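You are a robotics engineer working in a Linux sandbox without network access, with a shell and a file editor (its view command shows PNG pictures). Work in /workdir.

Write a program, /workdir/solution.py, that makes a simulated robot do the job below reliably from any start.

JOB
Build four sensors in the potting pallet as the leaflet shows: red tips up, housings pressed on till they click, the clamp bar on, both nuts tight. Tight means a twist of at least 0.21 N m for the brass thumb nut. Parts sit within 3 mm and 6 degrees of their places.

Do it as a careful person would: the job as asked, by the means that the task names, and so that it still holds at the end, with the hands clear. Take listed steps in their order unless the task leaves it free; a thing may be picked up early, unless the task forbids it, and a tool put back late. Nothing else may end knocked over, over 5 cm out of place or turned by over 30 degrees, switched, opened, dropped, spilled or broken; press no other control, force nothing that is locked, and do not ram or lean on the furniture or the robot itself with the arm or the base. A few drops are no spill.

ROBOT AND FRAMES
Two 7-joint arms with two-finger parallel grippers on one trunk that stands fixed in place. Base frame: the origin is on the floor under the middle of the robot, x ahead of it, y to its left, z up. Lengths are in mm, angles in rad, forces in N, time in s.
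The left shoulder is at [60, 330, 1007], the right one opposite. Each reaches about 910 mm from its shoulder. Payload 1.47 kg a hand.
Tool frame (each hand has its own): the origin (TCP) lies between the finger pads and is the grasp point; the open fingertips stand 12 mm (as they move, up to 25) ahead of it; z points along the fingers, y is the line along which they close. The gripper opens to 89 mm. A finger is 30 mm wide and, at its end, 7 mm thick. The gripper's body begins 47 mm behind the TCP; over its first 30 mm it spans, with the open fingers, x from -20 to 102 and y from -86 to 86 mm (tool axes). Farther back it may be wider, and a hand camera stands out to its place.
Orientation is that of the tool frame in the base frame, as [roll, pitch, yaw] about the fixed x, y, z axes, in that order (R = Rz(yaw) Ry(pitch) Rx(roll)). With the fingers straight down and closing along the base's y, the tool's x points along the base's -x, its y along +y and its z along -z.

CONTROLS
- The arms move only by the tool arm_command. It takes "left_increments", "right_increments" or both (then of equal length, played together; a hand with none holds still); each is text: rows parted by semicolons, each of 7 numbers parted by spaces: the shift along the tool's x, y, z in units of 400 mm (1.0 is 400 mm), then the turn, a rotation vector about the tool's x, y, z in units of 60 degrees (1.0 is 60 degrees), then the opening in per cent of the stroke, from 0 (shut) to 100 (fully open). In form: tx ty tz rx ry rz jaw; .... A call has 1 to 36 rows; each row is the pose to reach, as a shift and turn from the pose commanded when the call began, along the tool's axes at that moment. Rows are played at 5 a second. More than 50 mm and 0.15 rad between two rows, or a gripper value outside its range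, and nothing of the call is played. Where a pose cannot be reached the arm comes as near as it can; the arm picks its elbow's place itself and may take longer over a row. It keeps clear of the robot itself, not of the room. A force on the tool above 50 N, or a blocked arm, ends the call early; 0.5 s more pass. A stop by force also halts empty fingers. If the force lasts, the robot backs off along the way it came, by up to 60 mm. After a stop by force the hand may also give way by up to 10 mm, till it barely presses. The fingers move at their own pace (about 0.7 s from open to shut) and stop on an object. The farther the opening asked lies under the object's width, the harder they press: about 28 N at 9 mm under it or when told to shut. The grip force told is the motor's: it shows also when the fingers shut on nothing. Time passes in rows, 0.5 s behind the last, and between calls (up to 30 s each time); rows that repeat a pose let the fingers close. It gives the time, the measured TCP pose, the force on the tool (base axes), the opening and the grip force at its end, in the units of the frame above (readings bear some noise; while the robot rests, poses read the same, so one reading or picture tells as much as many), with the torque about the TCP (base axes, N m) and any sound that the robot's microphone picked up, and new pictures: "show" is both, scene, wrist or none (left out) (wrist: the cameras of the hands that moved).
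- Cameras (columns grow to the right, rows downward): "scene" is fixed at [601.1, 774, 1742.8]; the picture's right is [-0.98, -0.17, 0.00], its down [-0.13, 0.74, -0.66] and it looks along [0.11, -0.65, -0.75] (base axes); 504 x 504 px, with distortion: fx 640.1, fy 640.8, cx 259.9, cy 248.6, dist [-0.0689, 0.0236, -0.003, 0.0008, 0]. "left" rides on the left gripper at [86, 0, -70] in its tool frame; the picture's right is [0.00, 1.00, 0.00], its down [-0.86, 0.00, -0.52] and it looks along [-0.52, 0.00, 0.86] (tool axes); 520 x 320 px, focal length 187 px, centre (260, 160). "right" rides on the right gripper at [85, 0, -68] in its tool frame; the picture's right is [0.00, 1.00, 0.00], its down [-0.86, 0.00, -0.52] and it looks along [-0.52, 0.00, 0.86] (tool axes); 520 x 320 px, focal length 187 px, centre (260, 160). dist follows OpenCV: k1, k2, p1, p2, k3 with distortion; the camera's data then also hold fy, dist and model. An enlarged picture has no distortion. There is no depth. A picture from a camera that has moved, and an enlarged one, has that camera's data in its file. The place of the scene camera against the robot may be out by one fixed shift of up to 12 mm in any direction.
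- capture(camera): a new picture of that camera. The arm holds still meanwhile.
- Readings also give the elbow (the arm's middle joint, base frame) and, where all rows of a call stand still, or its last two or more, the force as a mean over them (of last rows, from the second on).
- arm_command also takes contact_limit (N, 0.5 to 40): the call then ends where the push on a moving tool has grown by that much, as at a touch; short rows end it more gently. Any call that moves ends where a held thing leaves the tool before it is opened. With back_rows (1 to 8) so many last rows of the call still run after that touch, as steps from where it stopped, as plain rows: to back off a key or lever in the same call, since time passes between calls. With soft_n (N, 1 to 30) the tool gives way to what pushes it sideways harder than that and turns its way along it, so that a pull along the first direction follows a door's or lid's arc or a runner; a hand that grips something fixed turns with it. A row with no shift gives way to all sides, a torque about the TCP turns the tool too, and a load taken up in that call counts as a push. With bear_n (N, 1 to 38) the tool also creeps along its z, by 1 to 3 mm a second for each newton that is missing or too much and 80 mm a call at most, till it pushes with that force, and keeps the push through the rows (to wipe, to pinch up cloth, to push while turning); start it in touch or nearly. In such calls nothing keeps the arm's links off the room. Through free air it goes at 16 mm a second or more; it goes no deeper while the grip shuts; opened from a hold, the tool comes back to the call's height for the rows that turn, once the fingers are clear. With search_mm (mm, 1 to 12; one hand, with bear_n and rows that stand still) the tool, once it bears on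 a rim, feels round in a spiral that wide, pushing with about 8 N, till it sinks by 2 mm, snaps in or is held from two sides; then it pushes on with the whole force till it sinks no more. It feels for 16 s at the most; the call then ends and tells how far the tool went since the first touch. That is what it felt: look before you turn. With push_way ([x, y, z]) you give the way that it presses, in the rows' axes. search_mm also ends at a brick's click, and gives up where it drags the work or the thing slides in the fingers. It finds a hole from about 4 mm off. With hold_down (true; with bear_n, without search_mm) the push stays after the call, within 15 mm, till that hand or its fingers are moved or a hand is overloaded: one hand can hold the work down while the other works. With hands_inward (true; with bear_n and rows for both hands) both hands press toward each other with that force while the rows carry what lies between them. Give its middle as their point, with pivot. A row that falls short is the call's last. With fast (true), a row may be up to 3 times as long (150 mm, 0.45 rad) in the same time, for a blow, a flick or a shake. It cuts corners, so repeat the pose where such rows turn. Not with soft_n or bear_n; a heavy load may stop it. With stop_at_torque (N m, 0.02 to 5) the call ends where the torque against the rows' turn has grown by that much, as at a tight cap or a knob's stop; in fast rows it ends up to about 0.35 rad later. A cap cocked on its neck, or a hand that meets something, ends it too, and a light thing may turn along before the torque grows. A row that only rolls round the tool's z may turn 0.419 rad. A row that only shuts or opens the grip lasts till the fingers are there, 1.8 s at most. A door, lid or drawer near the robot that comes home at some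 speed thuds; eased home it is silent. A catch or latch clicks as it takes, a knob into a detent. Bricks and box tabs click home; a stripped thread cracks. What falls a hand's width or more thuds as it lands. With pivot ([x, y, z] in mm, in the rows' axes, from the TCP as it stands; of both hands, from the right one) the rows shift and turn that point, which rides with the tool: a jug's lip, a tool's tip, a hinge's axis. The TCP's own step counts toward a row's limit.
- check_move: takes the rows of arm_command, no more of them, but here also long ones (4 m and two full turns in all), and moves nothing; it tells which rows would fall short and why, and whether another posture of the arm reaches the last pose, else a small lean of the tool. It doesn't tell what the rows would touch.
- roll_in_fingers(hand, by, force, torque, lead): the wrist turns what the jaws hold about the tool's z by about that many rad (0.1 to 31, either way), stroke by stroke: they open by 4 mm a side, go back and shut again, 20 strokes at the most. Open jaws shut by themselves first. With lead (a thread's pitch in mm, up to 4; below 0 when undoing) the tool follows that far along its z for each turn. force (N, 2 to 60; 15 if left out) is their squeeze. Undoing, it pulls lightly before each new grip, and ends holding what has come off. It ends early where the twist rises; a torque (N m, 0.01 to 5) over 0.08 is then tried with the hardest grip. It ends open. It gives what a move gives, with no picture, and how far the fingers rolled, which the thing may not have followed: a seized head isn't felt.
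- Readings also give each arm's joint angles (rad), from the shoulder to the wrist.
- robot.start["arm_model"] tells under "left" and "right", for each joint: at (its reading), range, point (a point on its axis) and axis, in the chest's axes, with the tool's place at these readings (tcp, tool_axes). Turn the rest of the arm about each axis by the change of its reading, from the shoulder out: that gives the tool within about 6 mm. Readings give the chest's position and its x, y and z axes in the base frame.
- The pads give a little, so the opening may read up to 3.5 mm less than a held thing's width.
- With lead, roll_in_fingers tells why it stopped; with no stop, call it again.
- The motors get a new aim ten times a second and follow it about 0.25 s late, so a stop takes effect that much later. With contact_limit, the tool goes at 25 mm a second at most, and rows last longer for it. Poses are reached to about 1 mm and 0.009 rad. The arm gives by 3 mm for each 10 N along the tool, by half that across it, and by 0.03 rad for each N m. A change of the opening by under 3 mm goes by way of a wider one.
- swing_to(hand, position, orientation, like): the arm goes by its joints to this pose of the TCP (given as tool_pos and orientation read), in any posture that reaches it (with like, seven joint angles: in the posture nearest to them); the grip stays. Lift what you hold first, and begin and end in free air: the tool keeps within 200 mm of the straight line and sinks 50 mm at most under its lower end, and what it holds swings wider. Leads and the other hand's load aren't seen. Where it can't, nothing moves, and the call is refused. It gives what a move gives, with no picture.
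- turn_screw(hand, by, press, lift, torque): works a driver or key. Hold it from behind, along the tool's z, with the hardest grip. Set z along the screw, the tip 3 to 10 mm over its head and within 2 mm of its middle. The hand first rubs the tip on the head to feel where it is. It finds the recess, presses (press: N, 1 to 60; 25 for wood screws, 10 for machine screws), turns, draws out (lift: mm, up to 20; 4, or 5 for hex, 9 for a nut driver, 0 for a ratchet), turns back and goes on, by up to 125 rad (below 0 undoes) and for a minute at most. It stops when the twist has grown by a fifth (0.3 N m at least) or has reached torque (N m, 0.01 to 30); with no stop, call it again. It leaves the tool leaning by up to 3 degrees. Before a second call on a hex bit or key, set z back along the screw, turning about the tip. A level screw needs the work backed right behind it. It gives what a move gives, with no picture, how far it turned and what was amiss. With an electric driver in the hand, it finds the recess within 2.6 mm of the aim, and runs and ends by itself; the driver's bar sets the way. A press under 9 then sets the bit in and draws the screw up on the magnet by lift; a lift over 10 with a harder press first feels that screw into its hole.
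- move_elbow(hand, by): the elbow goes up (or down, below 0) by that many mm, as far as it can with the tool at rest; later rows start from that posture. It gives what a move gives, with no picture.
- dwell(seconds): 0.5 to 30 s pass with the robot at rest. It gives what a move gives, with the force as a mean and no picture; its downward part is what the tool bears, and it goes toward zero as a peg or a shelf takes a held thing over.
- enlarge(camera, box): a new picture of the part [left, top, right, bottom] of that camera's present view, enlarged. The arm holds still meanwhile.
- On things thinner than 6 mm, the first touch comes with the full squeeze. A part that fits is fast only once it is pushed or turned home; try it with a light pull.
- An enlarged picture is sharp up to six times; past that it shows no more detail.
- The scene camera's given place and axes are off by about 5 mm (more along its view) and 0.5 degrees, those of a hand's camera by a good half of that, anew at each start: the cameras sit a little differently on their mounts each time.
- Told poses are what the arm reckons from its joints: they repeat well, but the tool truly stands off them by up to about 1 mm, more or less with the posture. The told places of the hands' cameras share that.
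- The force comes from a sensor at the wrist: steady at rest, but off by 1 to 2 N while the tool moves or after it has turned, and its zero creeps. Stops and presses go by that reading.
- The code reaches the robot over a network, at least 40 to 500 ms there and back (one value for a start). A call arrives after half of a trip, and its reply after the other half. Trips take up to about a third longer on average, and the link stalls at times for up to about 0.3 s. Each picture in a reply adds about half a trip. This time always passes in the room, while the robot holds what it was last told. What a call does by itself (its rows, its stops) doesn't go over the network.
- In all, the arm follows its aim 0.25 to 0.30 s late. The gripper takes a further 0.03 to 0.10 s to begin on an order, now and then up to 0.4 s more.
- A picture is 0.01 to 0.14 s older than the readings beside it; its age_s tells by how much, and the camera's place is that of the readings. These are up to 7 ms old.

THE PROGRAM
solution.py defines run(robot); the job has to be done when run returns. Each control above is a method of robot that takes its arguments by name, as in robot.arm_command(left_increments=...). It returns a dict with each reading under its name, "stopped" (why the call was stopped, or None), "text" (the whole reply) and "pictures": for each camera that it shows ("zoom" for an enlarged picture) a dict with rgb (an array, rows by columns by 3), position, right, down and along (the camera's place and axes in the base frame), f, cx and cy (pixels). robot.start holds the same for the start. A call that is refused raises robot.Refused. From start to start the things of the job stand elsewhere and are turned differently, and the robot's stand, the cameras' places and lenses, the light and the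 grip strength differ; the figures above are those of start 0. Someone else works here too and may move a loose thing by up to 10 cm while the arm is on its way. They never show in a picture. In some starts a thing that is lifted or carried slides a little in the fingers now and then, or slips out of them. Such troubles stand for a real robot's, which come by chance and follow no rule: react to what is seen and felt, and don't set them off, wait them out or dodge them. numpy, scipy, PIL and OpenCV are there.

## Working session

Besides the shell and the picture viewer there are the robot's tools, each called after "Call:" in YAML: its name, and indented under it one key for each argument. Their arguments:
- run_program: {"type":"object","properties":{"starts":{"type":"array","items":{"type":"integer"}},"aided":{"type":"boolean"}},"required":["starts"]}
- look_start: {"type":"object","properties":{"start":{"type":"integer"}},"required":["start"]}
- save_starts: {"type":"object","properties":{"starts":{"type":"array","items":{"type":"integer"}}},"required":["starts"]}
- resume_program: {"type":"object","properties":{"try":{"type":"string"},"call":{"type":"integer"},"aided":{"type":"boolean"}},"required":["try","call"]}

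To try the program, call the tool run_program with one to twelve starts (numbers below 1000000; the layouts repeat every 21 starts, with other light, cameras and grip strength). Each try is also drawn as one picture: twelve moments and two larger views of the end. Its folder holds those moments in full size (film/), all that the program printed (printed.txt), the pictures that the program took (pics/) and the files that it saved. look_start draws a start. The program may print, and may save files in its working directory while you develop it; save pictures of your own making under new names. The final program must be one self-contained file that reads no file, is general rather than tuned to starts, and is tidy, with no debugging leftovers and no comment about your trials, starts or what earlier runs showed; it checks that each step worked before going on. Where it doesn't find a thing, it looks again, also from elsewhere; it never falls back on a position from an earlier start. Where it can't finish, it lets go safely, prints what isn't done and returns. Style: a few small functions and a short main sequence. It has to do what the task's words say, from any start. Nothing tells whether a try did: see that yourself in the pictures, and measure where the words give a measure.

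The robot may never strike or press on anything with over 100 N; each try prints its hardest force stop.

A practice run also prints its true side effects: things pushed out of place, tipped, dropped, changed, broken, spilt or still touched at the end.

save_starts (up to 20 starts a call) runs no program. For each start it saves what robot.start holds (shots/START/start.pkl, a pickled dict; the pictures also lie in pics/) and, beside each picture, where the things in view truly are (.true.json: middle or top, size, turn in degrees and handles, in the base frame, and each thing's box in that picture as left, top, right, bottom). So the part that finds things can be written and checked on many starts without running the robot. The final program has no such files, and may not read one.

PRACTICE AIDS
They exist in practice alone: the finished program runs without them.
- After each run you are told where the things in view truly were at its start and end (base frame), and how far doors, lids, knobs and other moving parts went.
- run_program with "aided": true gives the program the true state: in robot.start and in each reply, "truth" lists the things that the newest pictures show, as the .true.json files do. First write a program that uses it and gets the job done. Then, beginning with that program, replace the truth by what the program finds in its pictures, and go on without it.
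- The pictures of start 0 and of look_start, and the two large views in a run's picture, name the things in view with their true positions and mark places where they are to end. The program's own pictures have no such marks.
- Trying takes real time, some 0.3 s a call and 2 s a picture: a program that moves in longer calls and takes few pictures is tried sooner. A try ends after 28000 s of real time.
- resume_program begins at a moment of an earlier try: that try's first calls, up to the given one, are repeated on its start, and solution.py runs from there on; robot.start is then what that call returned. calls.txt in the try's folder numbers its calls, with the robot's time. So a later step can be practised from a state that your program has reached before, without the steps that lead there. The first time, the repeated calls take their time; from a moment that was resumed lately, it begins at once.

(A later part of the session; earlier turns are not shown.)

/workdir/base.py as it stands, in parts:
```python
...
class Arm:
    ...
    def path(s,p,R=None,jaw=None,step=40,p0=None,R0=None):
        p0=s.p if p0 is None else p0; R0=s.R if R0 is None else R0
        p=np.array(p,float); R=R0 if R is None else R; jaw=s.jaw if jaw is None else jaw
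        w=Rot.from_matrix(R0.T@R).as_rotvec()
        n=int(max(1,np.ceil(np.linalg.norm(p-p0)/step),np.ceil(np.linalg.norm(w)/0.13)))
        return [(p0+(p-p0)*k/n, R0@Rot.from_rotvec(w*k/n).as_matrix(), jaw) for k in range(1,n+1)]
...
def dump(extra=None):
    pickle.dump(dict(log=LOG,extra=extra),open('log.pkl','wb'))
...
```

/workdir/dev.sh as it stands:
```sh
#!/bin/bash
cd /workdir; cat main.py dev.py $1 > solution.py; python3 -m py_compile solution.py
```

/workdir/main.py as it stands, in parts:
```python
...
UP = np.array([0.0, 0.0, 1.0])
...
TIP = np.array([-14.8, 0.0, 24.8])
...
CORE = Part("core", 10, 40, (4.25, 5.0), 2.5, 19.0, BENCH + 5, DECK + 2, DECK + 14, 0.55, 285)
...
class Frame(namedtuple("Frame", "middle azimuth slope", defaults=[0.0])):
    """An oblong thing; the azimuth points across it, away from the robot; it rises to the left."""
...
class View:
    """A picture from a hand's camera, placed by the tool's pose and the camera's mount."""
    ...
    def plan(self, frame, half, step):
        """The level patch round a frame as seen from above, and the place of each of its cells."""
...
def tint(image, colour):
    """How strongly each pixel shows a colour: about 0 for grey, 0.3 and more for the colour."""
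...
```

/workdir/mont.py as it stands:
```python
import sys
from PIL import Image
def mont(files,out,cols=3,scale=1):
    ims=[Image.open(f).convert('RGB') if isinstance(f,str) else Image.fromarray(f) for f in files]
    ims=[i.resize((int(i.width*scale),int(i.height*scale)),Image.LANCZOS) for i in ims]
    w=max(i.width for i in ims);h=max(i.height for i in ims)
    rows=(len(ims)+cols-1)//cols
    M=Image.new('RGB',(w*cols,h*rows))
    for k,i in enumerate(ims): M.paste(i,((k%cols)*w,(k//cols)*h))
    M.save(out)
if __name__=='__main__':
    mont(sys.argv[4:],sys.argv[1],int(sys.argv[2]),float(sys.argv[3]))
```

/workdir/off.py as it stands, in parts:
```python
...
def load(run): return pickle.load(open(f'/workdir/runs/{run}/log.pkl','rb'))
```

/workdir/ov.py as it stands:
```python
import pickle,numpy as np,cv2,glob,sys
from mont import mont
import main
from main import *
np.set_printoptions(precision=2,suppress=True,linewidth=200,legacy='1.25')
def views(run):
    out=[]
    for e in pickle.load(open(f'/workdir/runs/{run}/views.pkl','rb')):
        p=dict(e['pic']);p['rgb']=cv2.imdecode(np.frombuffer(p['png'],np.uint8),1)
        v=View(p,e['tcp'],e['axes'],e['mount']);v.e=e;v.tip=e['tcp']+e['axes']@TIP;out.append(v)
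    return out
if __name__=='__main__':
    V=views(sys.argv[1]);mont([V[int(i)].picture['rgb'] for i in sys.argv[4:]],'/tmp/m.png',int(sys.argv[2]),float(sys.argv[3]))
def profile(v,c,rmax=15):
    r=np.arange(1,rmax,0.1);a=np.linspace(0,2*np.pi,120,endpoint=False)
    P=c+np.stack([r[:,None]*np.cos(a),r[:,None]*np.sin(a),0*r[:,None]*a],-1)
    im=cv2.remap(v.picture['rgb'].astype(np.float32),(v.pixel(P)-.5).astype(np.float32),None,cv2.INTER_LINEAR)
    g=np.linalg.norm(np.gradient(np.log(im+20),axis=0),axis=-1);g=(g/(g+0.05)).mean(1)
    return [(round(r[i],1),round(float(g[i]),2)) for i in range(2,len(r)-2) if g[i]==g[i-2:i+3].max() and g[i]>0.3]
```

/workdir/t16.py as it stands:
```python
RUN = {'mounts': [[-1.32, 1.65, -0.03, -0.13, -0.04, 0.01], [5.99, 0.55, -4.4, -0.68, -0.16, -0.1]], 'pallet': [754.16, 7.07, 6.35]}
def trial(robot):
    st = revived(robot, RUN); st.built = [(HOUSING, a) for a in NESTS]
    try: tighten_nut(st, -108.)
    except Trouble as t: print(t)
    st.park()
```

Call:
resume_program:
  try: "038_start22"
  call: 120

```text
start 22: the program ran to its end; ended at 427 s after 129 calls; force stops 0; side effects: none; picture: runs/039_start22/film.png
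truly, at the start (base frame, mm): potting pallet middle [753.0, 17.0, 784.0], turned -88.0 degrees; sensor foot middle [782.0, 325.0, 772.0], turned -126.0 degrees; red-tipped core middle [735.0, 359.0, 765.0], turned -126.0 degrees; yellow coil middle [630.0, -221.0, 759.0], turned -121.0 degrees; sensor foot middle [756.0, 290.0, 772.0], turned -126.0 degrees; red-tipped core middle [709.0, 324.0, 765.0], turned -126.0 degrees; blue coil middle [652.0, -183.0, 759.0], turned -121.0 degrees; sensor foot middle [731.0, 254.0, 772.0], turned -126.0 degrees; red-tipped core middle [684.0, 288.0, 765.0], turned -126.0 degrees; blue coil middle [584.0, -296.0, 759.0], turned -121.0 degrees; sensor foot middle [705.0, 218.0, 772.0], turned -126.0 degrees; red-tipped core middle [658.0, 252.0, 765.0], turned -126.0 degrees; yellow coil middle [607.0, -258.0, 759.0], turned -121.0 degrees; clamp bar middle [872.0, -49.0, 756.0], turned -93.0 degrees; yellow sensor housing middle [634.0, -326.0, 773.0], turned -121.0 degrees; blue sensor housing middle [657.0, -288.0, 773.0], turned -121.0 degrees
truly, at the end (base frame, mm): potting pallet middle [753.0, 17.0, 784.0], turned -88.0 degrees; sensor foot middle [754.0, -5.0, 764.0], turned -151.0 degrees; red-tipped core middle [735.0, 359.0, 765.0], turned -126.0 degrees; yellow coil middle [630.0, -221.0, 759.0], turned -121.0 degrees; sensor foot middle [752.0, 39.0, 764.0], turned -175.0 degrees; red-tipped core middle [709.0, 324.0, 765.0], turned -126.0 degrees; blue coil middle [652.0, -183.0, 759.0], turned -121.0 degrees; sensor foot middle [750.0, 83.0, 764.0], turned -129.0 degrees; red-tipped core middle [684.0, 288.0, 765.0], turned -126.0 degrees; blue coil middle [584.0, -296.0, 759.0], turned -121.0 degrees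; sensor foot middle [756.0, -49.0, 764.0], turned -145.0 degrees; red-tipped core middle [658.0, 252.0, 765.0], turned -126.0 degrees; yellow coil middle [607.0, -258.0, 759.0], turned -121.0 degrees; clamp bar middle [872.0, -49.0, 756.0], turned -93.0 degrees; yellow sensor housing middle [634.0, -326.0, 773.0], turned -121.0 degrees; blue sensor housing middle [657.0, -288.0, 773.0], turned -121.0 degrees
False
feet in
```

```bash
cd /workdir && cut -c1-220 runs/039_start22/log.txt; ./dev.sh t16.py
```

```text
[3 t185 v0] pallet 8 [753.08  17.7  760.  ] 2.26 0.29
[6 t189 v1] pick foot grey 0.13 [757.35  -5.41 774.  ] [ 3.4  -1.13  0.  ] 0.00
[9 t192 v2] in nest 0.27 [755.75  -4.3  760.  ] [0.5  0.87 0.  ]
[14 t197 v4] survey (610, 0) nutb:1.10@642,135,740 nutb:1.06@606,78,740 coib:1.05@652,-183,748 foog:0.68@739,77,762
[14 t197 v4] grip 1.14 right [755.75  -4.3  761.  ] [180. -35.  60.] carry
[19 t219 v4] touched [ 0.38  0.19 -0.9 ] [-0.3  0.   0.9] [ 0.05  1.06  0.49  1.26  0.05  0.44 -0.88]
[21 t221 v4] gripped 25.60 [756.02  -4.1  761.2 ] [-1.4  0.9  0.3] 27.80
[23 t225 v4] spot 88.71 [ 590. -100.  741.] 1.49
[28 t242 v4] set down [0.33 0.44 5.39] [0.1 0.  0.5] 25.60 [-0.66  0.93  0.98  2.   -0.29  0.43 -1.19]
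[35 t253 v5] examine foot [ 590. -100.  760.] [ 0.08  1.   -0.  ] -> 0.37 [588.51 -99.91 760.  ] [0.1  0.99 0.  ] standing 0.14
[35 t253 v5] grip 8.06 left [589.14 -93.95 741.  ] [-180.  -55.  -96.] tip
[40 t271 v5] touched [ 0.65 -0.39 -1.31] [-0.2  0.2  0.3] [-0.37  1.37  1.1   1.64 -0.24  0.45 -1.41]
[42 t273 v5] gripped 25.60 [589.88 -94.23 740.89] [-0.2  0.2 -0.5] 28.20
[44 t277 v5] spot 91.59 [575. 145. 741.] -1.43
[49 t295 v5] set down [ 0.23 -0.74 16.48] [-0.2  0.4  0. ] 25.60 [ 0.43  0.89  0.2   1.34 -0.6   1.42 -0.58]
[56 t307 v6] examine foot [576.72 133.12 760.  ] [0. 0. 1.] -> 0.67 [577.19 132.94 760.  ] [0. 0. 1.] standing 0.67
[56 t307 v6] STEP -22.00
[61 t312 v8] survey (680, 285) corr:1.15@709,323,745 corr:1.13@683,288,745 nutb:1.09@641,136,740 corr:1.07@735,359,745 foog:1.04@782,325,762 corr:1.01@658,252,745 foog:0.95@577,133,740 foog:0.94@730,254,762 foog:0.88@585
[64 t324 v9] pick foot grey 0.40 [782.37 325.74 782.  ] [ 0.77  0.8  -0.  ] 0.00
[67 t330 v9] gripped 26.00 [782.23 325.89 768.89] [ 0.1 -0.2  0.5] 27.60
[72 t337 v10] pallet 8 [753.11  17.21 760.  ] 2.23 0.18
[75 t341 v11] in hand foot 0.66 [0.09 0.2  0.  ] 26.00
[77 t346 v11] lowered 0.11 [0.1 0.2 0. ] False
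[81 t350 v12] seen foot 0.37 [-0.14  0.   -0.  ]
[81 t350 v12] STEP 22.00
[84 t354 v13] examine foot [577.19 133.48 760.  ] [0. 0. 1.] -> 0.69 [577.42 132.85 760.  ] [0. 0. 1.] standing 0.69
[88 t359 v14] pick foot grey 0.71 [576.96 132.8  760.  ] [-0.45 -0.05  0.  ] 40.00
[91 t366 v14] gripped 26.00 [576.77 133.52 747.5 ] [ 0.1 -0.3  0. ] 27.90
[97 t376 v15] pallet 8 [753.11  17.31 760.  ] 2.28 0.29
[100 t380 v16] in hand foot 0.68 [0.45 0.01 0.  ] 25.60
[102 t385 v16] lowered 0.82 [-0.2 -0.2  0. ] False
[106 t390 v17] seen foot 0.36 [ 0.13 -0.11  0.  ]
[106 t390 v17] STEP 66.00
[110 t396 v18] pick foot grey 0.46 [730.65 254.16 782.  ] [0.45 0.58 0.  ] 0.00
[113 t402 v18] gripped 26.00 [730.82 254.35 769.12] [-0.1  0.1 -0.2] 28.20
[118 t410 v19] pallet 8 [753.12  17.45 760.  ] 2.27 0.14
[121 t414 v20] in hand foot 0.64 [0.11 0.1  0.  ] 26.00
[123 t419 v20] lowered 0.00 [-0.3  0.   0.4] False
[127 t423 v21] seen foot 0.32 [ 0.25  0.25 -0.  ]
```

Call:
resume_program:
  try: "038_start25"
  call: 616

```text
start 25: the program ran to its end; ended at 1344 s after 103 calls; force stops 0; side effects: none; picture: runs/040_start25/film.png
truly, at the start (base frame, mm): potting pallet middle [754.0, 6.0, 784.0], turned -85.0 degrees; sensor foot middle [674.0, 350.0, 772.0], turned -91.0 degrees; red-tipped core middle [616.0, 351.0, 765.0], turned -91.0 degrees; yellow coil middle [706.0, -286.0, 759.0], turned -87.0 degrees; sensor foot middle [673.0, 306.0, 772.0], turned -91.0 degrees; red-tipped core middle [615.0, 307.0, 765.0], turned -91.0 degrees; blue coil middle [704.0, -242.0, 759.0], turned -87.0 degrees; sensor foot middle [672.0, 262.0, 772.0], turned -91.0 degrees; red-tipped core middle [614.0, 263.0, 765.0], turned -91.0 degrees; blue coil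 middle [711.0, -374.0, 759.0], turned -87.0 degrees; sensor foot middle [671.0, 218.0, 772.0], turned -91.0 degrees; red-tipped core middle [613.0, 219.0, 765.0], turned -91.0 degrees; yellow coil middle [709.0, -330.0, 759.0], turned -87.0 degrees; clamp bar middle [850.0, 0.0, 756.0], turned -90.0 degrees; yellow sensor housing middle [769.0, -371.0, 773.0], turned -87.0 degrees; blue sensor housing middle [767.0, -327.0, 773.0], turned -87.0 degrees
truly, at the end (base frame, mm): potting pallet middle [753.0, 7.0, 784.0], turned -84.0 degrees; sensor foot middle [761.0, -59.0, 764.0], turned -121.0 degrees; red-tipped core middle [761.0, -59.0, 782.0], turned -121.0 degrees; yellow coil middle [747.0, 72.0, 785.0], turned -59.0 degrees; sensor foot middle [756.0, -15.0, 764.0], turned -103.0 degrees; red-tipped core middle [756.0, -15.0, 782.0], turned -113.0 degrees; blue coil middle [751.0, 28.0, 785.0], turned -67.0 degrees; sensor foot middle [751.0, 29.0, 764.0], turned -102.0 degrees; red-tipped core middle [751.0, 29.0, 782.0], turned -107.0 degrees; blue coil middle [756.0, -15.0, 785.0], turned -56.0 degrees; sensor foot middle [746.0, 72.0, 764.0], turned -84.0 degrees; yellow coil middle [761.0, -59.0, 785.0], turned -64.0 degrees; clamp bar middle [753.0, 6.0, 811.0], turned -84.0 degrees; yellow sensor housing middle [761.0, -59.0, 794.0], turned -66.0 degrees; blue sensor housing middle [751.0, 29.0, 794.0], turned -64.0 degrees; blue sensor housing middle [756.0, -15.0, 794.0], turned -65.0 degrees
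nut tightened to 0.33 N m
```

```bash
cd /workdir && cut -c1-200 runs/040_start25/log.txt; cp main.py main_v8.py; ./dev.sh
```

```text
[4 t1108 v0] pallet 4 [754.05   6.95 760.  ] 6.04 0.29
[7 t1118 v0] stroke True 120.00 27.50 [-0.64 -0.37  0.66] [-3.7 -1.1 -0.3] 0.02
[9 t1127 v0] stroke True 120.00 27.50 [-0.82 -0.38  0.63] [-4.3  0.   0.3] 0.06
[11 t1136 v0] stroke True 120.00 27.20 [-1.08  0.26  0.57] [-3.9 -1.   1.7] 0.06
[13 t1145 v0]   >> arm_command stopped in row 14 (right hand): the torque grew by the amount asked; the commanded pose is now the measured one
[13 t1145 v0] stroke False 97.00 27.20 [0. 0. 0.] [ 0.1 -0.4 -0.2] -0.05
[16 t1152 v0]   >> arm_command stopped in row 11 (right hand): the torque grew by the amount asked; the commanded pose is now the measured one
[16 t1152 v0] stroke False 62.11 27.20 [0. 0. 0.] [-5.5 -2.6  1.4] 0.03
[19 t1159 v0]   >> arm_command stopped in row 10 (right hand): the torque grew by the amount asked; the commanded pose is now the measured one
[19 t1159 v0] stroke False 51.77 27.20 [0. 0. 0.] [-1.5  1.6  0.4] -0.02
[22 t1166 v0]   >> arm_command stopped in row 10 (right hand): the torque grew by the amount asked; the commanded pose is now the measured one
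[22 t1166 v0] stroke False 59.31 27.50 [0. 0. 0.] [ 0.1 -0.4  0.1] 0.00
[25 t1174 v0] stroke True 120.00 27.20 [-0.3   0.08  0.75] [-4.1 -0.3  1.1] 0.09
[27 t1182 v0]   >> arm_command stopped in row 12 (right hand): the torque grew by the amount asked; the commanded pose is now the measured one
[27 t1182 v0] stroke False 81.36 27.20 [0. 0. 0.] [-0.9  0.4 -0.3] -0.03
[30 t1190 v0]   >> arm_command stopped in row 11 (right hand): the torque grew by the amount asked; the commanded pose is now the measured one
[30 t1190 v0] stroke False 60.38 28.20 [0. 0. 0.] [-1.1  0.1 -0.2] -0.03
[33 t1197 v0]   >> arm_command stopped in row 12 (right hand): the torque grew by the amount asked; the commanded pose is now the measured one
[33 t1197 v0] stroke False 81.93 28.20 [0. 0. 0.] [ 0.3  1.2 -0.3] -0.02
[36 t1204 v0]   >> arm_command stopped in row 11 (right hand): the torque grew by the amount asked; the commanded pose is now the measured one
[36 t1204 v0] stroke False 63.71 27.20 [0. 0. 0.] [-2.4 -0.4  0.4] -0.02
[39 t1211 v0]   >> arm_command stopped in row 11 (right hand): the torque grew by the amount asked; the commanded pose is now the measured one
[39 t1211 v0] stroke False 60.98 27.20 [0. 0. 0.] [-1.1  1.1 -0.2] -0.01
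[42 t1218 v0]   >> arm_command stopped in row 11 (right hand): the torque grew by the amount asked; the commanded pose is now the measured one
[42 t1218 v0] stroke False 64.59 27.20 [0. 0. 0.] [ 0.4  0.1 -0.2] 0.01
[45 t1225 v0]   >> arm_command stopped in row 10 (right hand): the torque grew by the amount asked; the commanded pose is now the measured one
[45 t1225 v0] stroke False 58.81 26.90 [0. 0. 0.] [-0.1 -0.2  0.2] -0.02
[48 t1231 v0]   >> arm_command stopped in row 11 (right hand): the torque grew by the amount asked; the commanded pose is now the measured one
[48 t1231 v0] stroke False 60.54 27.20 [0. 0. 0.] [-1.   0.7  0.4] -0.02
[51 t1238 v0]   >> arm_command stopped in row 10 (right hand): the torque grew by the amount asked; the commanded pose is now the measured one
[51 t1238 v0] stroke False 54.83 27.20 [0. 0. 0.] [0.3 0.4 0.7] -0.02
[54 t1244 v0]   >> arm_command stopped in row 10 (right hand): the torque grew by the amount asked; the commanded pose is now the measured one
[54 t1244 v0] stroke False 57.44 27.20 [0. 0. 0.] [-0.1  0.9  0.6] -0.03
[57 t1251 v0]   >> arm_command stopped in row 11 (right hand): the torque grew by the amount asked; the commanded pose is now the measured one
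[57 t1251 v0] stroke False 62.12 27.20 [0. 0. 0.] [ 0.3  0.5 -0.3] -0.03
[60 t1259 v0] stroke True 120.00 27.20 [-0.45 -0.25  0.67] [-3.1 -1.4  1.5] 0.05
[62 t1266 v0]   >> arm_command stopped in row 11 (right hand): the torque grew by the amount asked; the commanded pose is now the measured one
[62 t1266 v0] stroke False 62.14 27.20 [0. 0. 0.] [-1.1 -1.6  0.2] -0.04
[65 t1272 v0]   >> arm_command stopped in row 10 (right hand): the torque grew by the amount asked; the commanded pose is now the measured one
[65 t1272 v0] stroke False 51.93 27.20 [0. 0. 0.] [-0.3  0.5  0.6] -0.02
[68 t1279 v0]   >> arm_command stopped in row 10 (right hand): the torque grew by the amount asked; the commanded pose is now the measured one
[68 t1279 v0] stroke False 51.98 27.50 [0. 0. 0.] [-0.8  1.  -0.3] -0.04
[71 t1285 v0]   >> arm_command stopped in row 10 (right hand): the torque grew by the amount asked; the commanded pose is now the measured one
[71 t1285 v0] stroke False 58.11 28.20 [0. 0. 0.] [-1.2 -0.3  1. ] -0.03
[77 t1295 v1] pallet 4 [754.56   6.55 760.  ] 6.35 0.32
[80 t1304 v1]   >> arm_command stopped in row 11 (right hand): the torque grew by the amount asked; the commanded pose is now the measured one
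[80 t1304 v1] stroke False 63.31 27.50 [0. 0. 0.] [-1.2 -0.3  0. ] -0.05
[83 t1311 v1]   >> arm_command stopped in row 11 (right hand): the torque grew by the amount asked; the commanded pose is now the measured one
[83 t1311 v1] stroke False 62.42 28.20 [0. 0. 0.] [-1.3 -0.2 -0.2] -0.02
[86 t1318 v1]   >> arm_command stopped in row 8 (right hand): the torque grew by the amount asked; the commanded pose is now the measured one
[86 t1318 v1] stroke False 46.97 27.20 [0. 0. 0.] [-0.5  1.3 -0.1] -0.17
[89 t1323 v1]   >> arm_command stopped in row 5 (right hand): the torque grew by the amount asked; the commanded pose is now the measured one
[89 t1323 v1] stroke False 20.55 26.90 [0. 0. 0.] [-1.2  0.1 -0.2] -0.25
[99 t1336 v1] wring 0.00 [0.   0.18 0.17 0.22 0.25 0.23 0.33] 27.20 28.20
```

Call:
run_program:
  starts: [26,27,28,29,31]

```text
start 26: the program ran to its end; ended at 1319 s after 689 calls; force stops 0; side effects: none; picture: runs/041_start26/film.png
truly, at the start (base frame, mm): potting pallet middle [752.0, 2.0, 784.0], turned -92.0 degrees; sensor foot middle [720.0, 327.0, 772.0], turned -75.0 degrees; red-tipped core middle [664.0, 312.0, 765.0], turned -75.0 degrees; yellow coil middle [654.0, -226.0, 759.0], turned -102.0 degrees; sensor foot middle [732.0, 285.0, 772.0], turned -75.0 degrees; red-tipped core middle [676.0, 269.0, 765.0], turned -75.0 degrees; blue coil middle [663.0, -183.0, 759.0], turned -102.0 degrees; sensor foot middle [744.0, 242.0, 772.0], turned -75.0 degrees; red-tipped core middle [688.0, 227.0, 765.0], turned -75.0 degrees; blue coil middle [636.0, -313.0, 759.0], turned -102.0 degrees; sensor foot middle [755.0, 200.0, 772.0], turned -75.0 degrees; red-tipped core middle [699.0, 184.0, 765.0], turned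 -75.0 degrees; yellow coil middle [645.0, -269.0, 759.0], turned -102.0 degrees; clamp bar middle [855.0, -32.0, 756.0], turned -87.0 degrees; yellow sensor housing middle [692.0, -324.0, 773.0], turned -102.0 degrees; blue sensor housing middle [702.0, -281.0, 773.0], turned -102.0 degrees
truly, at the end (base frame, mm): potting pallet middle [751.0, 2.0, 784.0], turned -93.0 degrees; sensor foot middle [752.0, 24.0, 764.0], turned -95.0 degrees; red-tipped core middle [749.0, -65.0, 782.0], turned -103.0 degrees; sensor foot middle [750.0, -21.0, 764.0], turned -108.0 degrees; red-tipped core middle [752.0, 24.0, 782.0], turned -90.0 degrees; sensor foot middle [755.0, 67.0, 764.0], turned -94.0 degrees; red-tipped core middle [755.0, 67.0, 782.0], turned -86.0 degrees; sensor foot middle [748.0, -65.0, 764.0], turned -45.0 degrees; red-tipped core middle [750.0, -21.0, 782.0], turned -89.0 degrees; clamp bar middle [751.0, 1.0, 811.0], turned -93.0 degrees; yellow sensor housing middle [755.0, 67.0, 794.0], turned -73.0 degrees; blue sensor housing middle [752.0, 24.0, 794.0], turned -88.0 degrees; blue sensor housing middle [750.0, -21.0, 794.0], turned -91.0 degrees; yellow sensor housing middle [748.0, -65.0, 794.0], turned -102.0 degrees; brass thumb nut middle [756.0, 109.0, 822.0], turned -85.0 degrees; brass thumb nut middle [746.0, -106.0, 822.0], turned -90.0 degrees
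nut tightened to 0.33 N m
nut tightened to 0.34 N m
Done.

start 27: the program ran to its end; ended at 1788 s after 898 calls; force stops 0; side effects: none; picture: runs/041_start27/film.png
truly, at the start (base frame, mm): potting pallet middle [735.0, 17.0, 784.0], turned -98.0 degrees; sensor foot middle [725.0, 337.0, 772.0], turned -122.0 degrees; red-tipped core middle [676.0, 368.0, 765.0], turned -122.0 degrees; yellow coil middle [572.0, -201.0, 759.0], turned -90.0 degrees; sensor foot middle [701.0, 299.0, 772.0], turned -122.0 degrees; red-tipped core middle [652.0, 330.0, 765.0], turned -122.0 degrees; blue coil middle [572.0, -157.0, 759.0], turned -90.0 degrees; sensor foot middle [678.0, 262.0, 772.0], turned -122.0 degrees; red-tipped core middle [629.0, 293.0, 765.0], turned -122.0 degrees; blue coil middle [572.0, -289.0, 759.0], turned -90.0 degrees; sensor foot middle [654.0, 225.0, 772.0], turned -122.0 degrees; red-tipped core middle [605.0, 256.0, 765.0], turned -122.0 degrees; yellow coil middle [572.0, -245.0, 759.0], turned -90.0 degrees; clamp bar middle [846.0, 10.0, 756.0], turned -94.0 degrees; yellow sensor housing middle [630.0, -289.0, 773.0], turned -90.0 degrees; blue sensor housing middle [630.0, -245.0, 773.0], turned -90.0 degrees
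truly, at the end (base frame, mm): potting pallet middle [732.0, 17.0, 784.0], turned -98.0 degrees; sensor foot middle [736.0, 39.0, 764.0], turned -156.0 degrees; red-tipped core middle [742.0, 83.0, 782.0], turned -146.0 degrees; yellow coil middle [723.0, -48.0, 785.0], turned -95.0 degrees; sensor foot middle [742.0, 83.0, 764.0], turned -139.0 degrees; red-tipped core middle [729.0, -4.0, 782.0], turned -148.0 degrees; blue coil middle [729.0, -4.0, 785.0], turned -78.0 degrees; sensor foot middle [729.0, -4.0, 764.0], turned -143.0 degrees; red-tipped core middle [723.0, -49.0, 782.0], turned -147.0 degrees; blue coil middle [735.0, 39.0, 785.0], turned -66.0 degrees; sensor foot middle [723.0, -49.0, 764.0], turned -144.0 degrees; red-tipped core middle [736.0, 39.0, 782.0], turned -139.0 degrees; yellow coil middle [743.0, 82.0, 785.0], turned -68.0 degrees; clamp bar middle [732.0, 17.0, 811.0], turned -98.0 degrees; yellow sensor housing middle [742.0, 83.0, 794.0], turned -73.0 degrees; blue sensor housing middle [736.0, 39.0, 794.0], turned -85.0 degrees
nut tightened to 0.24 N m
nut tightened to 0.28 N m
Done.

start 28: the program ran to its end; ended at 1746 s after 938 calls; force stops 0; side effects: none; picture: runs/041_start28/film.png
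truly, at the start (base frame, mm): potting pallet middle [729.0, 18.0, 784.0], turned -89.0 degrees; sensor foot middle [679.0, 357.0, 772.0], turned -72.0 degrees; red-tipped core middle [624.0, 339.0, 765.0], turned -72.0 degrees; yellow coil middle [625.0, -237.0, 759.0], turned -99.0 degrees; sensor foot middle [693.0, 315.0, 772.0], turned -72.0 degrees; red-tipped core middle [638.0, 297.0, 765.0], turned -72.0 degrees; blue coil middle [632.0, -193.0, 759.0], turned -99.0 degrees; sensor foot middle [707.0, 274.0, 772.0], turned -72.0 degrees; red-tipped core middle [652.0, 255.0, 765.0], turned -72.0 degrees; blue coil middle [612.0, -324.0, 759.0], turned -99.0 degrees; sensor foot middle [721.0, 232.0, 772.0], turned -72.0 degrees; red-tipped core middle [665.0, 214.0, 765.0], turned -72.0 degrees; yellow coil middle [619.0, -280.0, 759.0], turned -99.0 degrees; clamp bar middle [841.0, 25.0, 756.0], turned -98.0 degrees; yellow sensor housing middle [670.0, -333.0, 773.0], turned -99.0 degrees; blue sensor housing middle [676.0, -289.0, 773.0], turned -99.0 degrees
truly, at the end (base frame, mm): potting pallet middle [724.0, 16.0, 784.0], turned -92.0 degrees; sensor foot middle [724.0, -6.0, 764.0], turned -103.0 degrees; red-tipped core middle [725.0, 38.0, 782.0], turned -99.0 degrees; yellow coil middle [728.0, 82.0, 785.0], turned -78.0 degrees; sensor foot middle [722.0, -49.0, 764.0], turned -112.0 degrees; red-tipped core middle [722.0, -50.0, 782.0], turned -101.0 degrees; blue coil middle [724.0, -6.0, 785.0], turned -88.0 degrees; sensor foot middle [725.0, 39.0, 764.0], turned -88.0 degrees; red-tipped core middle [727.0, 82.0, 782.0], turned -87.0 degrees; blue coil middle [725.0, 39.0, 785.0], turned -73.0 degrees; sensor foot middle [727.0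, 82.0, 764.0], turned -76.0 degrees; red-tipped core middle [724.0, -6.0, 782.0], turned -90.0 degrees; yellow coil middle [723.0, -49.0, 785.0], turned -89.0 degrees; clamp bar middle [724.0, 17.0, 811.0], turned -92.0 degrees; yellow sensor housing middle [727.0, 82.0, 794.0], turned -70.0 degrees; blue sensor housing middle [725.0, 39.0, 794.0], turned -86.0 degrees
nut tightened to 0.26 N m
nut tightened to 0.26 N m
Done.

start 29: the program ran to its end; ended at 1542 s after 781 calls; force stops 0; side effects: none; picture: runs/041_start29/film.png
truly, at the start (base frame, mm): potting pallet middle [723.0, 16.0, 784.0], turned -76.0 degrees; sensor foot middle [698.0, 364.0, 772.0], turned -74.0 degrees; red-tipped core middle [642.0, 347.0, 765.0], turned -74.0 degrees; yellow coil middle [686.0, -258.0, 759.0], turned -51.0 degrees; sensor foot middle [710.0, 322.0, 772.0], turned -74.0 degrees; red-tipped core middle [655.0, 305.0, 765.0], turned -74.0 degrees; blue coil middle [658.0, -224.0, 759.0], turned -51.0 degrees; sensor foot middle [723.0, 279.0, 772.0], turned -74.0 degrees; red-tipped core middle [667.0, 263.0, 765.0], turned -74.0 degrees; blue coil middle [742.0, -326.0, 759.0], turned -51.0 degrees; sensor foot middle [735.0, 237.0, 772.0], turned -74.0 degrees; red-tipped core middle [680.0, 221.0, 765.0], turned -74.0 degrees; yellow coil middle [714.0, -292.0, 759.0], turned -51.0 degrees; clamp bar middle [854.0, -6.0, 756.0], turned -97.0 degrees; yellow sensor housing middle [786.0, -289.0, 773.0], turned -51.0 degrees; blue sensor housing middle [759.0, -255.0, 773.0], turned -51.0 degrees
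truly, at the end (base frame, mm): potting pallet middle [723.0, 15.0, 784.0], turned -77.0 degrees; sensor foot middle [708.0, 79.0, 764.0], turned -83.0 degrees; sensor foot middle [738.0, -48.0, 764.0], turned -106.0 degrees; red-tipped core middle [738.0, -48.0, 782.0], turned -100.0 degrees; sensor foot middle [728.0, -6.0, 764.0], turned -100.0 degrees; red-tipped core middle [708.0, 79.0, 782.0], turned -79.0 degrees; sensor foot middle [718.0, 37.0, 764.0], turned -96.0 degrees; red-tipped core middle [728.0, -6.0, 782.0], turned -89.0 degrees; clamp bar middle [723.0, 16.0, 811.0], turned -77.0 degrees; yellow sensor housing middle [708.0, 79.0, 794.0], turned 27.0 degrees; blue sensor housing middle [718.0, 37.0, 794.0], turned -68.0 degrees; blue sensor housing middle [728.0, -6.0, 794.0], turned -69.0 degrees; yellow sensor housing middle [738.0, -48.0, 794.0], turned -43.0 degrees; brass thumb nut middle [748.0, -90.0, 822.0], turned -137.0 degrees; brass thumb nut middle [698.0, 120.0, 822.0], turned -66.0 degrees; kit board middle [688.0, 292.0, 751.0], turned -74.0 degrees
nut tightened to 0.31 N m
nut tightened to 0.30 N m
Done.

start 31: the program ran to its end; ended at 819 s after 462 calls; force stops 0; side effects: none; picture: runs/041_start31/film.png
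truly, at the start (base frame, mm): potting pallet middle [712.0, 19.0, 784.0], turned -98.0 degrees; sensor foot middle [638.0, 359.0, 772.0], turned -57.0 degrees; red-tipped core middle [589.0, 328.0, 765.0], turned -57.0 degrees; yellow coil middle [651.0, -255.0, 759.0], turned -74.0 degrees; sensor foot middle [662.0, 322.0, 772.0], turned -57.0 degrees; red-tipped core middle [613.0, 291.0, 765.0], turned -57.0 degrees; blue coil middle [639.0, -213.0, 759.0], turned -74.0 degrees; sensor foot middle [686.0, 285.0, 772.0], turned -57.0 degrees; red-tipped core middle [637.0, 254.0, 765.0], turned -57.0 degrees; blue coil middle [676.0, -339.0, 759.0], turned -74.0 degrees; sensor foot middle [710.0, 249.0, 772.0], turned -57.0 degrees; red-tipped core middle [661.0, 217.0, 765.0], turned -57.0 degrees; yellow coil middle [664.0, -297.0, 759.0], turned -74.0 degrees; clamp bar middle [826.0, 67.0, 756.0], turned -89.0 degrees; yellow sensor housing middle [732.0, -323.0, 773.0], turned -74.0 degrees; blue sensor housing middle [719.0, -281.0, 773.0], turned -74.0 degrees
truly, at the end (base frame, mm): potting pallet middle [712.0, 19.0, 784.0], turned -98.0 degrees; sensor foot middle [704.0, -46.0, 764.0], turned -106.0 degrees; red-tipped core middle [589.0, 327.0, 765.0], turned -58.0 degrees; yellow coil middle [651.0, -255.0, 759.0], turned -74.0 degrees; sensor foot middle [709.0, -3.0, 764.0], turned -99.0 degrees; red-tipped core middle [614.0, 291.0, 765.0], turned -57.0 degrees; blue coil middle [639.0, -213.0, 759.0], turned -74.0 degrees; sensor foot middle [714.0, 41.0, 764.0], turned -82.0 degrees; red-tipped core middle [709.0, -3.0, 782.0], turned -74.0 degrees; blue coil middle [676.0, -339.0, 759.0], turned -74.0 degrees; sensor foot middle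 [721.0, 85.0, 764.0], turned -70.0 degrees; red-tipped core middle [704.0, -46.0, 782.0], turned -78.0 degrees; yellow coil middle [664.0, -297.0, 759.0], turned -74.0 degrees; clamp bar middle [826.0, 67.0, 756.0], turned -89.0 degrees; yellow sensor housing middle [732.0, -323.0, 773.0], turned -74.0 degrees; blue sensor housing middle [719.0, -281.0, 773.0], turned -74.0 degrees
Stopped: the core did not go in. Not done: core 2, core 1, coil 1, coil 2, coil 3, coil 4, housing 1, housing 2, housing 3, housing 4, clamp bar, fitting nut 1, fitting nut 2, tightening nut 1, tightening nut 2.
```

```bash
cd /workdir; sed -n '/STEP core 2/,$p' runs/041_start31/log.txt | cut -c1-210
```

```text
[316 t540 v59] STEP core 2
[320 t546 v60] pick core red 0.59 [613.8  290.96 785.  ] [0.06 0.22 0.  ] 0.00
[323 t552 v60] gripped 10.00 [613.56 291.07 765.77] [-0.4 -0.3  0.2] 28.20
[328 t559 v61] pallet 7 [712.21  18.86 760.  ] -7.49 0.18
[331 t563 v62] in hand core 0.14 [ 0.71 -1.04  6.  ] 10.00
[337 t578 v62] AGAIN
[339 t580 v63] pallet 7 [712.75  19.98 760.  ] -7.40 0.14
[342 t584 v64] pick core red -0.00 [700.64  26.85 802.  ] [-14.95 -14.95  -0.  ] 0.00
[348 t591 v66] survey (680, 285) corr:1.09@589,328,745 corr:1.02@613,291,745 foog:0.76@661,217,740 foog:0.75@637,254,740
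[351 t603 v67] pick core red 0.60 [589.53 327.83 785.  ] [ 0.24 -0.14  0.  ] 0.00
[354 t609 v67] gripped 9.60 [590.17 327.73 766.42] [ 0.1  0.  -0.1] 27.80
[359 t616 v68] pallet 7 [712.38  19.8  760.  ] -7.43 0.19
[362 t620 v69] in hand core 0.15 [ -0.3  -1.  -11. ] 10.00
[368 t635 v69] AGAIN
[370 t637 v70] pallet 7 [712.4   19.34 760.  ] -7.50 0.27
[373 t642 v71] pick core red -0.00 [700.33  26.2  802.  ] [-14.95 -14.95  -0.  ] 0.00
[379 t650 v73] survey (680, 285) corr:1.08@590,327,745 corr:1.05@613,291,745 foog:0.75@637,254,740 foog:0.74@661,216,740
[382 t662 v74] pick core red 0.59 [590.2 327.9 785. ] [ 0.32  0.44 -0.  ] 0.00
[385 t669 v74] gripped 10.00 [589.96 328.08 766.1 ] [-0.5  0.   0.2] 27.70
[390 t676 v75] pallet 7 [712.52  19.68 760.  ] -7.44 0.20
[393 t679 v76] in hand core 0.26 [ 1.32 -0.39  8.  ] 10.00
[395 t685 v76] lowered 8.17 [ 0.  -0.1  0.9] False
[395 t685 v76] JAM 8.17
[398 t693 v76] lowered 8.14 [-0.1 -0.7  1.4] False
[398 t693 v76] JAM 8.14
[401 t701 v76] lowered 8.14 [-0.1 -0.1  1.8] False
[405 t707 v77] pallet 7 [712.73  19.43 760.  ] -7.43 0.29
[408 t711 v78] in hand core 0.28 [0.83 0.34 8.  ] 10.00
[410 t716 v78] lowered 9.31 [0.3 0.1 0.7] False
[410 t716 v78] JAM 9.31
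[413 t724 v78] lowered 9.20 [-0.2  0.   1.9] False
[413 t724 v78] JAM 9.20
[416 t732 v78] lowered 9.27 [-0.5  0.1  2.2] False
[420 t738 v79] pallet 7 [712.89  20.31 760.  ] -7.36 0.22
[423 t742 v80] in hand core 0.10 [ 0.71 -1.26  7.  ] 10.00
[430 t759 v80] AGAIN
[432 t760 v81] pallet 7 [712.23  20.2  760.  ] -7.37 0.20
[435 t766 v82] pick core red -0.00 [700.1   27.06 802.  ] [-14.95 -14.95  -0.  ] 0.00
[441 t772 v84] survey (680, 285) corr:1.06@590,327,745 corr:1.04@614,291,745 foog:0.75@662,217,740 foog:0.73@637,254,740
[444 t784 v85] pick core red 0.61 [589.75 327.38 785.  ] [ 0.12  0.02 -0.  ] 0.00
[447 t790 v85] gripped 9.60 [589.97 327.71 765.62] [0.1 0.1 0.1] 27.50
[452 t797 v86] pallet 7 [712.62  19.53 760.  ] -7.50 0.21
[455 t800 v87] in hand core 0.04 [ -0.39  -1.45 -12.  ] 9.60
[461 t817 v87] AGAIN
```

```bash
cd /workdir && for r in 26 27 28 29; do echo == $r; grep "wring\|AGAIN\|MISSED\|left the tool\|thud\|NOTE\|gripped 0\|hooked\|drawn" runs/041_start$r/log.txt | cut -c1-240; done
```

```text
== 26
[90 t135 v15] MISSED
[660 t1275 v108] wring -0.00 [0.   0.18 0.22 0.33] 27.20 27.80
[685 t1312 v109] wring 0.01 [0.   0.14 0.12 0.13 0.1  0.06 0.04 0.13 0.15 0.23 0.27 0.24 0.34] 27.50 27.90
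== 27
[681 t1408 v106] wring 0.02 [ 0.    0.03  0.05  0.05  0.03 -0.03 -0.01  0.05  0.11  0.17  0.16  0.24  0.18  0.13  0.16  0.13  0.16  0.12  0.12  0.09  0.09  0.09  0.07  0.07  0.    0.04] 27.60 21.00
[717 t1462 v107] wring 0.00 [0.   0.11 0.13 0.07 0.02 0.05 0.01 0.02 0.09 0.17 0.16 0.2  0.24 0.23 0.2  0.2  0.17 0.14 0.16 0.14 0.09 0.1  0.11 0.08 0.04 0.01] 27.60 20.50
[759 t1533 v108] wring 0.02 [ 0.    0.12  0.06  0.11  0.06  0.04  0.06 -0.03 -0.04 -0.03  0.14  0.18  0.18  0.21  0.19  0.17  0.18  0.14  0.15  0.13  0.13  0.14  0.1   0.09  0.06  0.06] 27.60 20.70
[802 t1620 v109] wring 0.02 [ 0.    0.15  0.12  0.07  0.06  0.08  0.02  0.04 -0.16 -0.02  0.07  0.02  0.15  0.18  0.23  0.23  0.18  0.18  0.16  0.07  0.14  0.1   0.1   0.06  0.07  0.05] 28.10 20.60
[843 t1684 v110] wring 0.01 [ 0.    0.12  0.1   0.1   0.14  0.09  0.08  0.03  0.03 -0.02 -0.01  0.08  0.15  0.23  0.21  0.22  0.17  0.17  0.22  0.2   0.18  0.17  0.1   0.12  0.12  0.08] 28.10 20.90
[894 t1780 v111] wring -0.00 [ 0.    0.15  0.18  0.16  0.15  0.11  0.09  0.09  0.07  0.08  0.06  0.04 -0.02  0.01  0.11  0.18  0.19  0.28  0.16  0.23  0.15  0.17  0.15  0.13  0.18  0.16] 28.10 21.50
== 28
[666 t1328 v105] wring 0.01 [ 0.    0.15  0.24  0.22  0.15  0.22  0.21  0.2   0.15  0.13  0.1   0.09  0.13  0.12  0.12  0.04  0.02 -0.01 -0.07  0.02  0.04  0.08  0.16  0.2   0.21  0.2 ] 27.50 20.20
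[702 t1379 v106] wring 0.01 [0.   0.05 0.13 0.15 0.18 0.23 0.19 0.26 0.18 0.16 0.16 0.14 0.12 0.13 0.1  0.12 0.06 0.12 0.07 0.04 0.04 0.01 0.07 0.11 0.2  0.21] 27.30 20.40
[741 t1435 v107] wring 0.01 [ 0.    0.    0.05  0.15  0.23  0.14  0.24  0.23  0.15  0.18  0.14  0.15  0.11  0.16  0.1   0.09  0.08  0.05  0.01  0.09  0.04  0.03 -0.02  0.07  0.16  0.21] 27.30 19.70
[777 t1486 v108] wring -0.02 [ 0.   -0.   -0.01  0.02  0.17  0.22  0.2   0.26  0.22  0.23  0.21  0.16  0.2   0.15  0.15  0.13  0.15  0.12  0.11 -0.04  0.07 -0.02 -0.08  0.02  0.05  0.16] 27.30 19.50
[815 t1543 v109] wring -0.00 [ 0.    0.24  0.18  0.22  0.16  0.12  0.18  0.12  0.11  0.09  0.1   0.06  0.02  0.05  0.03  0.02  0.   -0.04 -0.04  0.    0.1   0.2   0.15  0.13  0.14  0.16] 27.50 19.90
[853 t1605 v110] wring -0.03 [ 0.    0.1   0.16  0.24  0.22  0.22  0.23  0.2   0.15  0.14  0.15  0.17  0.15  0.14  0.1   0.08  0.08  0.09  0.06  0.01  0.01 -0.07  0.15  0.19  0.23  0.25] 27.30 19.70
[892 t1666 v111] wring 0.00 [ 0.    0.    0.09  0.15  0.18  0.24  0.22  0.24  0.22  0.16  0.19  0.15  0.17  0.12  0.15  0.08  0.08  0.06  0.03  0.05 -0.01 -0.09  0.03  0.09  0.21  0.22] 27.30 20.20
[934 t1739 v112] wring -0.01 [ 0.    0.01  0.    0.03  0.13  0.22  0.26  0.23  0.25  0.2   0.2   0.19  0.12  0.15  0.15  0.16  0.11  0.08  0.08  0.05  0.06  0.01  0.01 -0.1   0.08  0.18] 26.70 20.40
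== 29
[703 t1418 v107] wring 0.02 [ 0.    0.04  0.01  0.    0.02  0.09  0.16  0.25  0.25  0.27  0.25  0.21  0.25  0.21  0.22  0.14  0.13  0.18  0.15  0.15  0.05  0.05  0.1   0.03 -0.02 -0.1 ] 27.30 27.90
[739 t1472 v108] wring 0.01 [ 0.    0.07  0.07 -0.04 -0.01 -0.04  0.09  0.1   0.16  0.21  0.22  0.21  0.15  0.26  0.18  0.16  0.15  0.22  0.12  0.18  0.17  0.07  0.09  0.04  0.03  0.03] 27.60 27.90
[761 t1506 v109] wring -0.01 [ 0.    0.14  0.12  0.08  0.08  0.02 -0.04  0.02  0.17  0.22  0.26  0.31] 27.30 27.60
[777 t1534 v110] wring 0.00 [0.   0.18 0.2  0.3 ] 27.30 27.50
```

```bash
cd /workdir && grep "in hand core" runs/041_start31/log.txt | cut -c1-100; python3 ov.py 041_start31 3 0.8 62 69 76 78 80 87 $(grep "in hand core" runs/041_start31/log.txt | head -2 | sed 's/.* v\([0-9]*\)\].*/\1/') 60
```

```text
[194 t309 v36] in hand core 0.20 [ 0.87 -0.82  9.  ] 10.00
[225 t369 v43] in hand core 0.19 [ 1.02 -1.06  6.  ] 10.00
[256 t425 v50] in hand core 0.35 [ 0.89 -0.36  8.  ] 10.00
[271 t457 v52] in hand core 0.58 [-0.27  0.53 -5.  ] 10.00
[295 t499 v56] in hand core 0.28 [ 0.44 -0.26  8.  ] 10.00
[310 t530 v58] in hand core 0.61 [-0.42  0.55 -3.  ] 10.00
[331 t563 v62] in hand core 0.14 [ 0.71 -1.04  6.  ] 10.00
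[362 t620 v69] in hand core 0.15 [ -0.3  -1.  -11. ] 10.00
[393 t679 v76] in hand core 0.26 [ 1.32 -0.39  8.  ] 10.00
[408 t711 v78] in hand core 0.28 [0.83 0.34 8.  ] 10.00
[423 t742 v80] in hand core 0.10 [ 0.71 -1.26  7.  ] 10.00
[455 t800 v87] in hand core 0.04 [ -0.39  -1.45 -12.  ] 9.60
```

View /tmp/m.png

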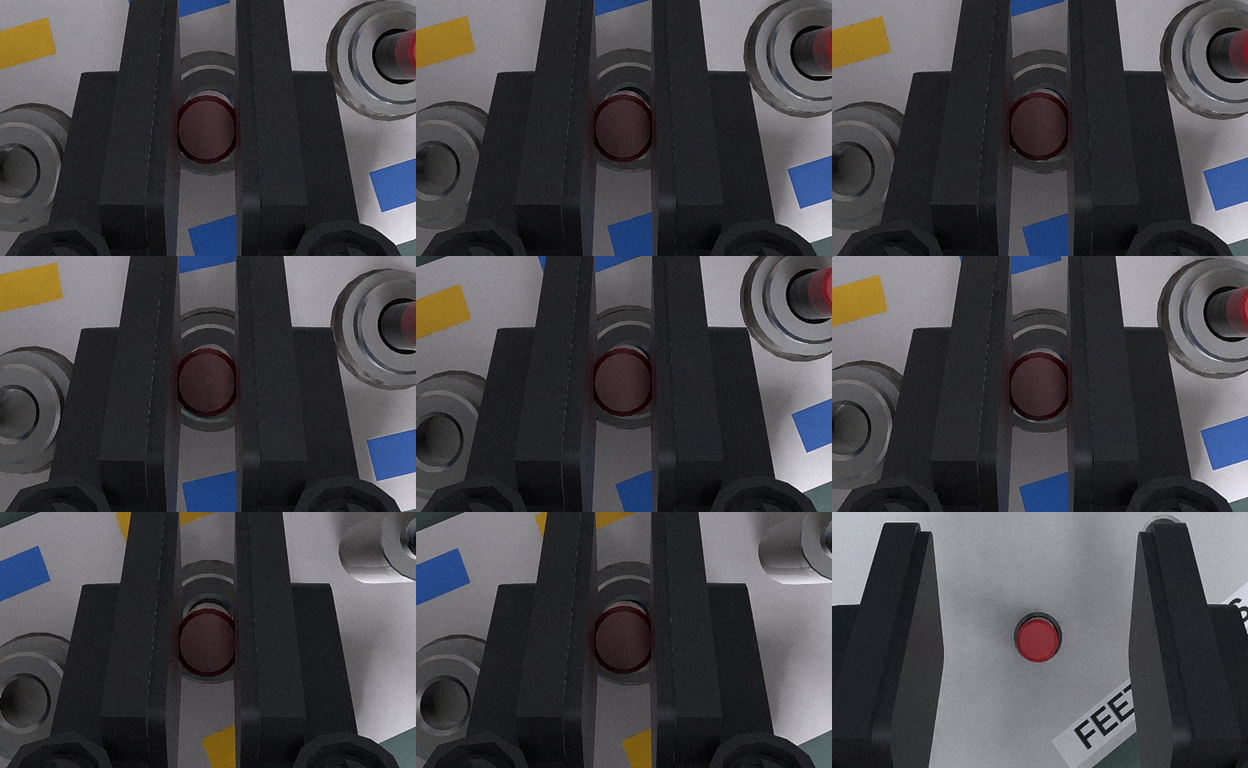

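```bash
cd /workdir && cat > e3.py <<'E'
from ov import *
import re,os
rows=[]
for run in sorted(glob.glob('runs/0[234][0-9]_start*')):
    if not os.path.exists(run+'/views.pkl') or not os.path.exists(run+'/log.txt'): continue
    L=[l for l in open(run+'/log.txt') if 'in hand core' in l]
    if not L: continue
    E=pickle.load(open(run+'/views.pkl','rb')); out=[]
    for l in L:
        e=E[int(re.search(r' v(\d+)\]',l)[1])]; p=dict(e['pic']);p['rgb']=cv2.imdecode(np.frombuffer(p['png'],np.uint8),1)
        v=View(p,e['tcp'],e['axes'],e['mount']); tip=e['tcp']+e['axes']@TIP; top=tip+UP*CORE.depth
        rows.append((run,e))
        im,pl=v.plan(Frame(top,0.0),(14,14),0.3); r=np.linalg.norm(pl-top,axis=-1); t=tint(im,'red')
        out.append(f"{np.percentile(t[r<3],20):.3f}/{np.percentile(t[r>7.5],95):.3f}/{np.median(t[r>7.5]):.3f}")
    print(run[5:],np.nanmean(im[r<3],0),*out[:5])
pickle.dump(rows,open('/tmp/cores.pkl','wb'))
E
python3 e3.py
```

```text
021_start10 [56.1  36.87 37.45] 0.119/0.010/-0.003 0.112/0.010/-0.002 0.115/0.011/-0.001 0.118/0.012/0.000
021_start6 [81.6  54.35 52.28] 0.111/0.012/-0.001 0.107/0.013/-0.000 0.114/0.013/0.000 0.115/0.013/0.000
021_start7 [63.47 44.2  47.59] 0.097/-0.001/-0.030 0.093/-0.002/-0.029 0.086/-0.002/-0.030 0.086/-0.003/-0.029
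021_start8 [34.5  17.77 16.79] 0.149/0.029/0.010 0.142/0.030/0.011 0.155/0.029/0.011 0.161/0.030/0.010
021_start9 [47.33 28.56 28.62] 0.110/0.013/-0.004 0.114/0.013/-0.004 0.120/0.014/-0.004 0.133/0.014/-0.003
023_start11 [46.01 28.52 28.65] 0.112/0.007/-0.010 0.119/0.008/-0.006 0.118/0.011/-0.003 0.129/0.014/-0.001
023_start12 [51.26 35.05 36.11] 0.085/0.002/-0.015 0.087/0.001/-0.012 0.093/0.001/-0.010 0.099/0.001/-0.011
023_start13 [53.07 33.66 32.02] 0.118/0.018/-0.002 0.127/0.016/-0.002 0.113/0.017/-0.001 0.117/0.018/-0.002
023_start15 [68.34 42.37 40.93] 0.131/0.026/0.007 0.125/0.026/0.007 0.127/0.026/0.006 0.132/0.027/0.006
023_start16 [54.11 36.2  35.59] 0.105/0.006/-0.017 0.110/0.006/-0.012 0.101/0.009/-0.008 0.106/0.012/-0.006
023_start19 [67.28 43.14 41.47] 0.128/0.014/0.002 0.132/0.015/0.002 0.120/0.014/0.001 0.125/0.011/0.000
034_start17 [54.8  34.79 32.52] 0.114/0.006/-0.012 0.122/0.010/-0.010 0.118/0.010/-0.010 0.116/0.011/-0.009
034_start18 [48.95 32.65 34.75] 0.101/0.015/-0.015 0.101/0.014/-0.014 0.101/0.014/-0.013 0.095/0.015/-0.011
034_start20 [39.98 23.21 23.76] 0.118/-0.001/-0.021 0.125/-0.001/-0.019 0.124/-0.001/-0.016 0.141/0.000/-0.011
034_start33 [54.5  33.65 33.43] 0.135/0.019/0.002 0.134/0.021/0.004 0.128/0.021/0.003 0.135/0.022/0.003
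034_start34 [38.42 21.73 20.47] 0.148/0.022/0.005 0.141/0.022/0.006 0.139/0.022/0.006 0.144/0.025/0.007
034_start35 [65.27 43.35 43.12] 0.110/0.013/-0.000 0.119/0.014/0.000 0.119/0.014/0.002 0.116/0.015/0.004
038_start23 [64.29 42.17 38.44] 0.095/0.007/-0.013 0.102/0.011/-0.013 0.098/0.014/-0.012 0.102/0.012/-0.012
038_start24 [47.52 28.7  25.63] 0.118/0.018/-0.006 0.116/0.019/-0.005 0.116/0.021/-0.004 0.112/0.023/-0.006
038_start25 [61.61 36.45 35.19] 0.131/0.022/0.002 0.130/0.026/0.004 0.133/0.029/0.004 0.141/0.027/0.004
038_start30 [55.89 34.6  32.98] 0.102/0.005/-0.007 0.113/0.005/-0.007 0.112/0.005/-0.007 0.129/0.006/-0.007
038_start41 [51.   30.42 29.99] 0.126/0.012/-0.000 0.122/0.012/-0.000 0.118/0.013/0.002 0.140/0.015/0.003
041_start26 [66.62 46.53 46.95] 0.098/0.010/-0.000 0.106/0.013/0.001 0.103/0.015/0.002 0.105/0.014/0.002
041_start27 [52.37 33.62 35.18] 0.104/-0.001/-0.021 0.105/-0.001/-0.019 0.112/-0.000/-0.017 0.113/-0.001/-0.017
041_start28 [53.01 34.68 36.5 ] 0.111/0.008/-0.016 0.103/0.008/-0.016 0.103/0.008/-0.015 0.110/0.008/-0.014
041_start29 [38.57 19.48 18.37] 0.140/0.038/0.015 0.141/0.040/0.016 0.137/0.041/0.016 0.167/0.042/0.016
041_start31 [63.73 44.91 49.77] 0.073/0.002/-0.026 0.072/0.003/-0.026 0.073/0.003/-0.026 0.081/0.003/-0.025 0.075/0.001/-0.026
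```

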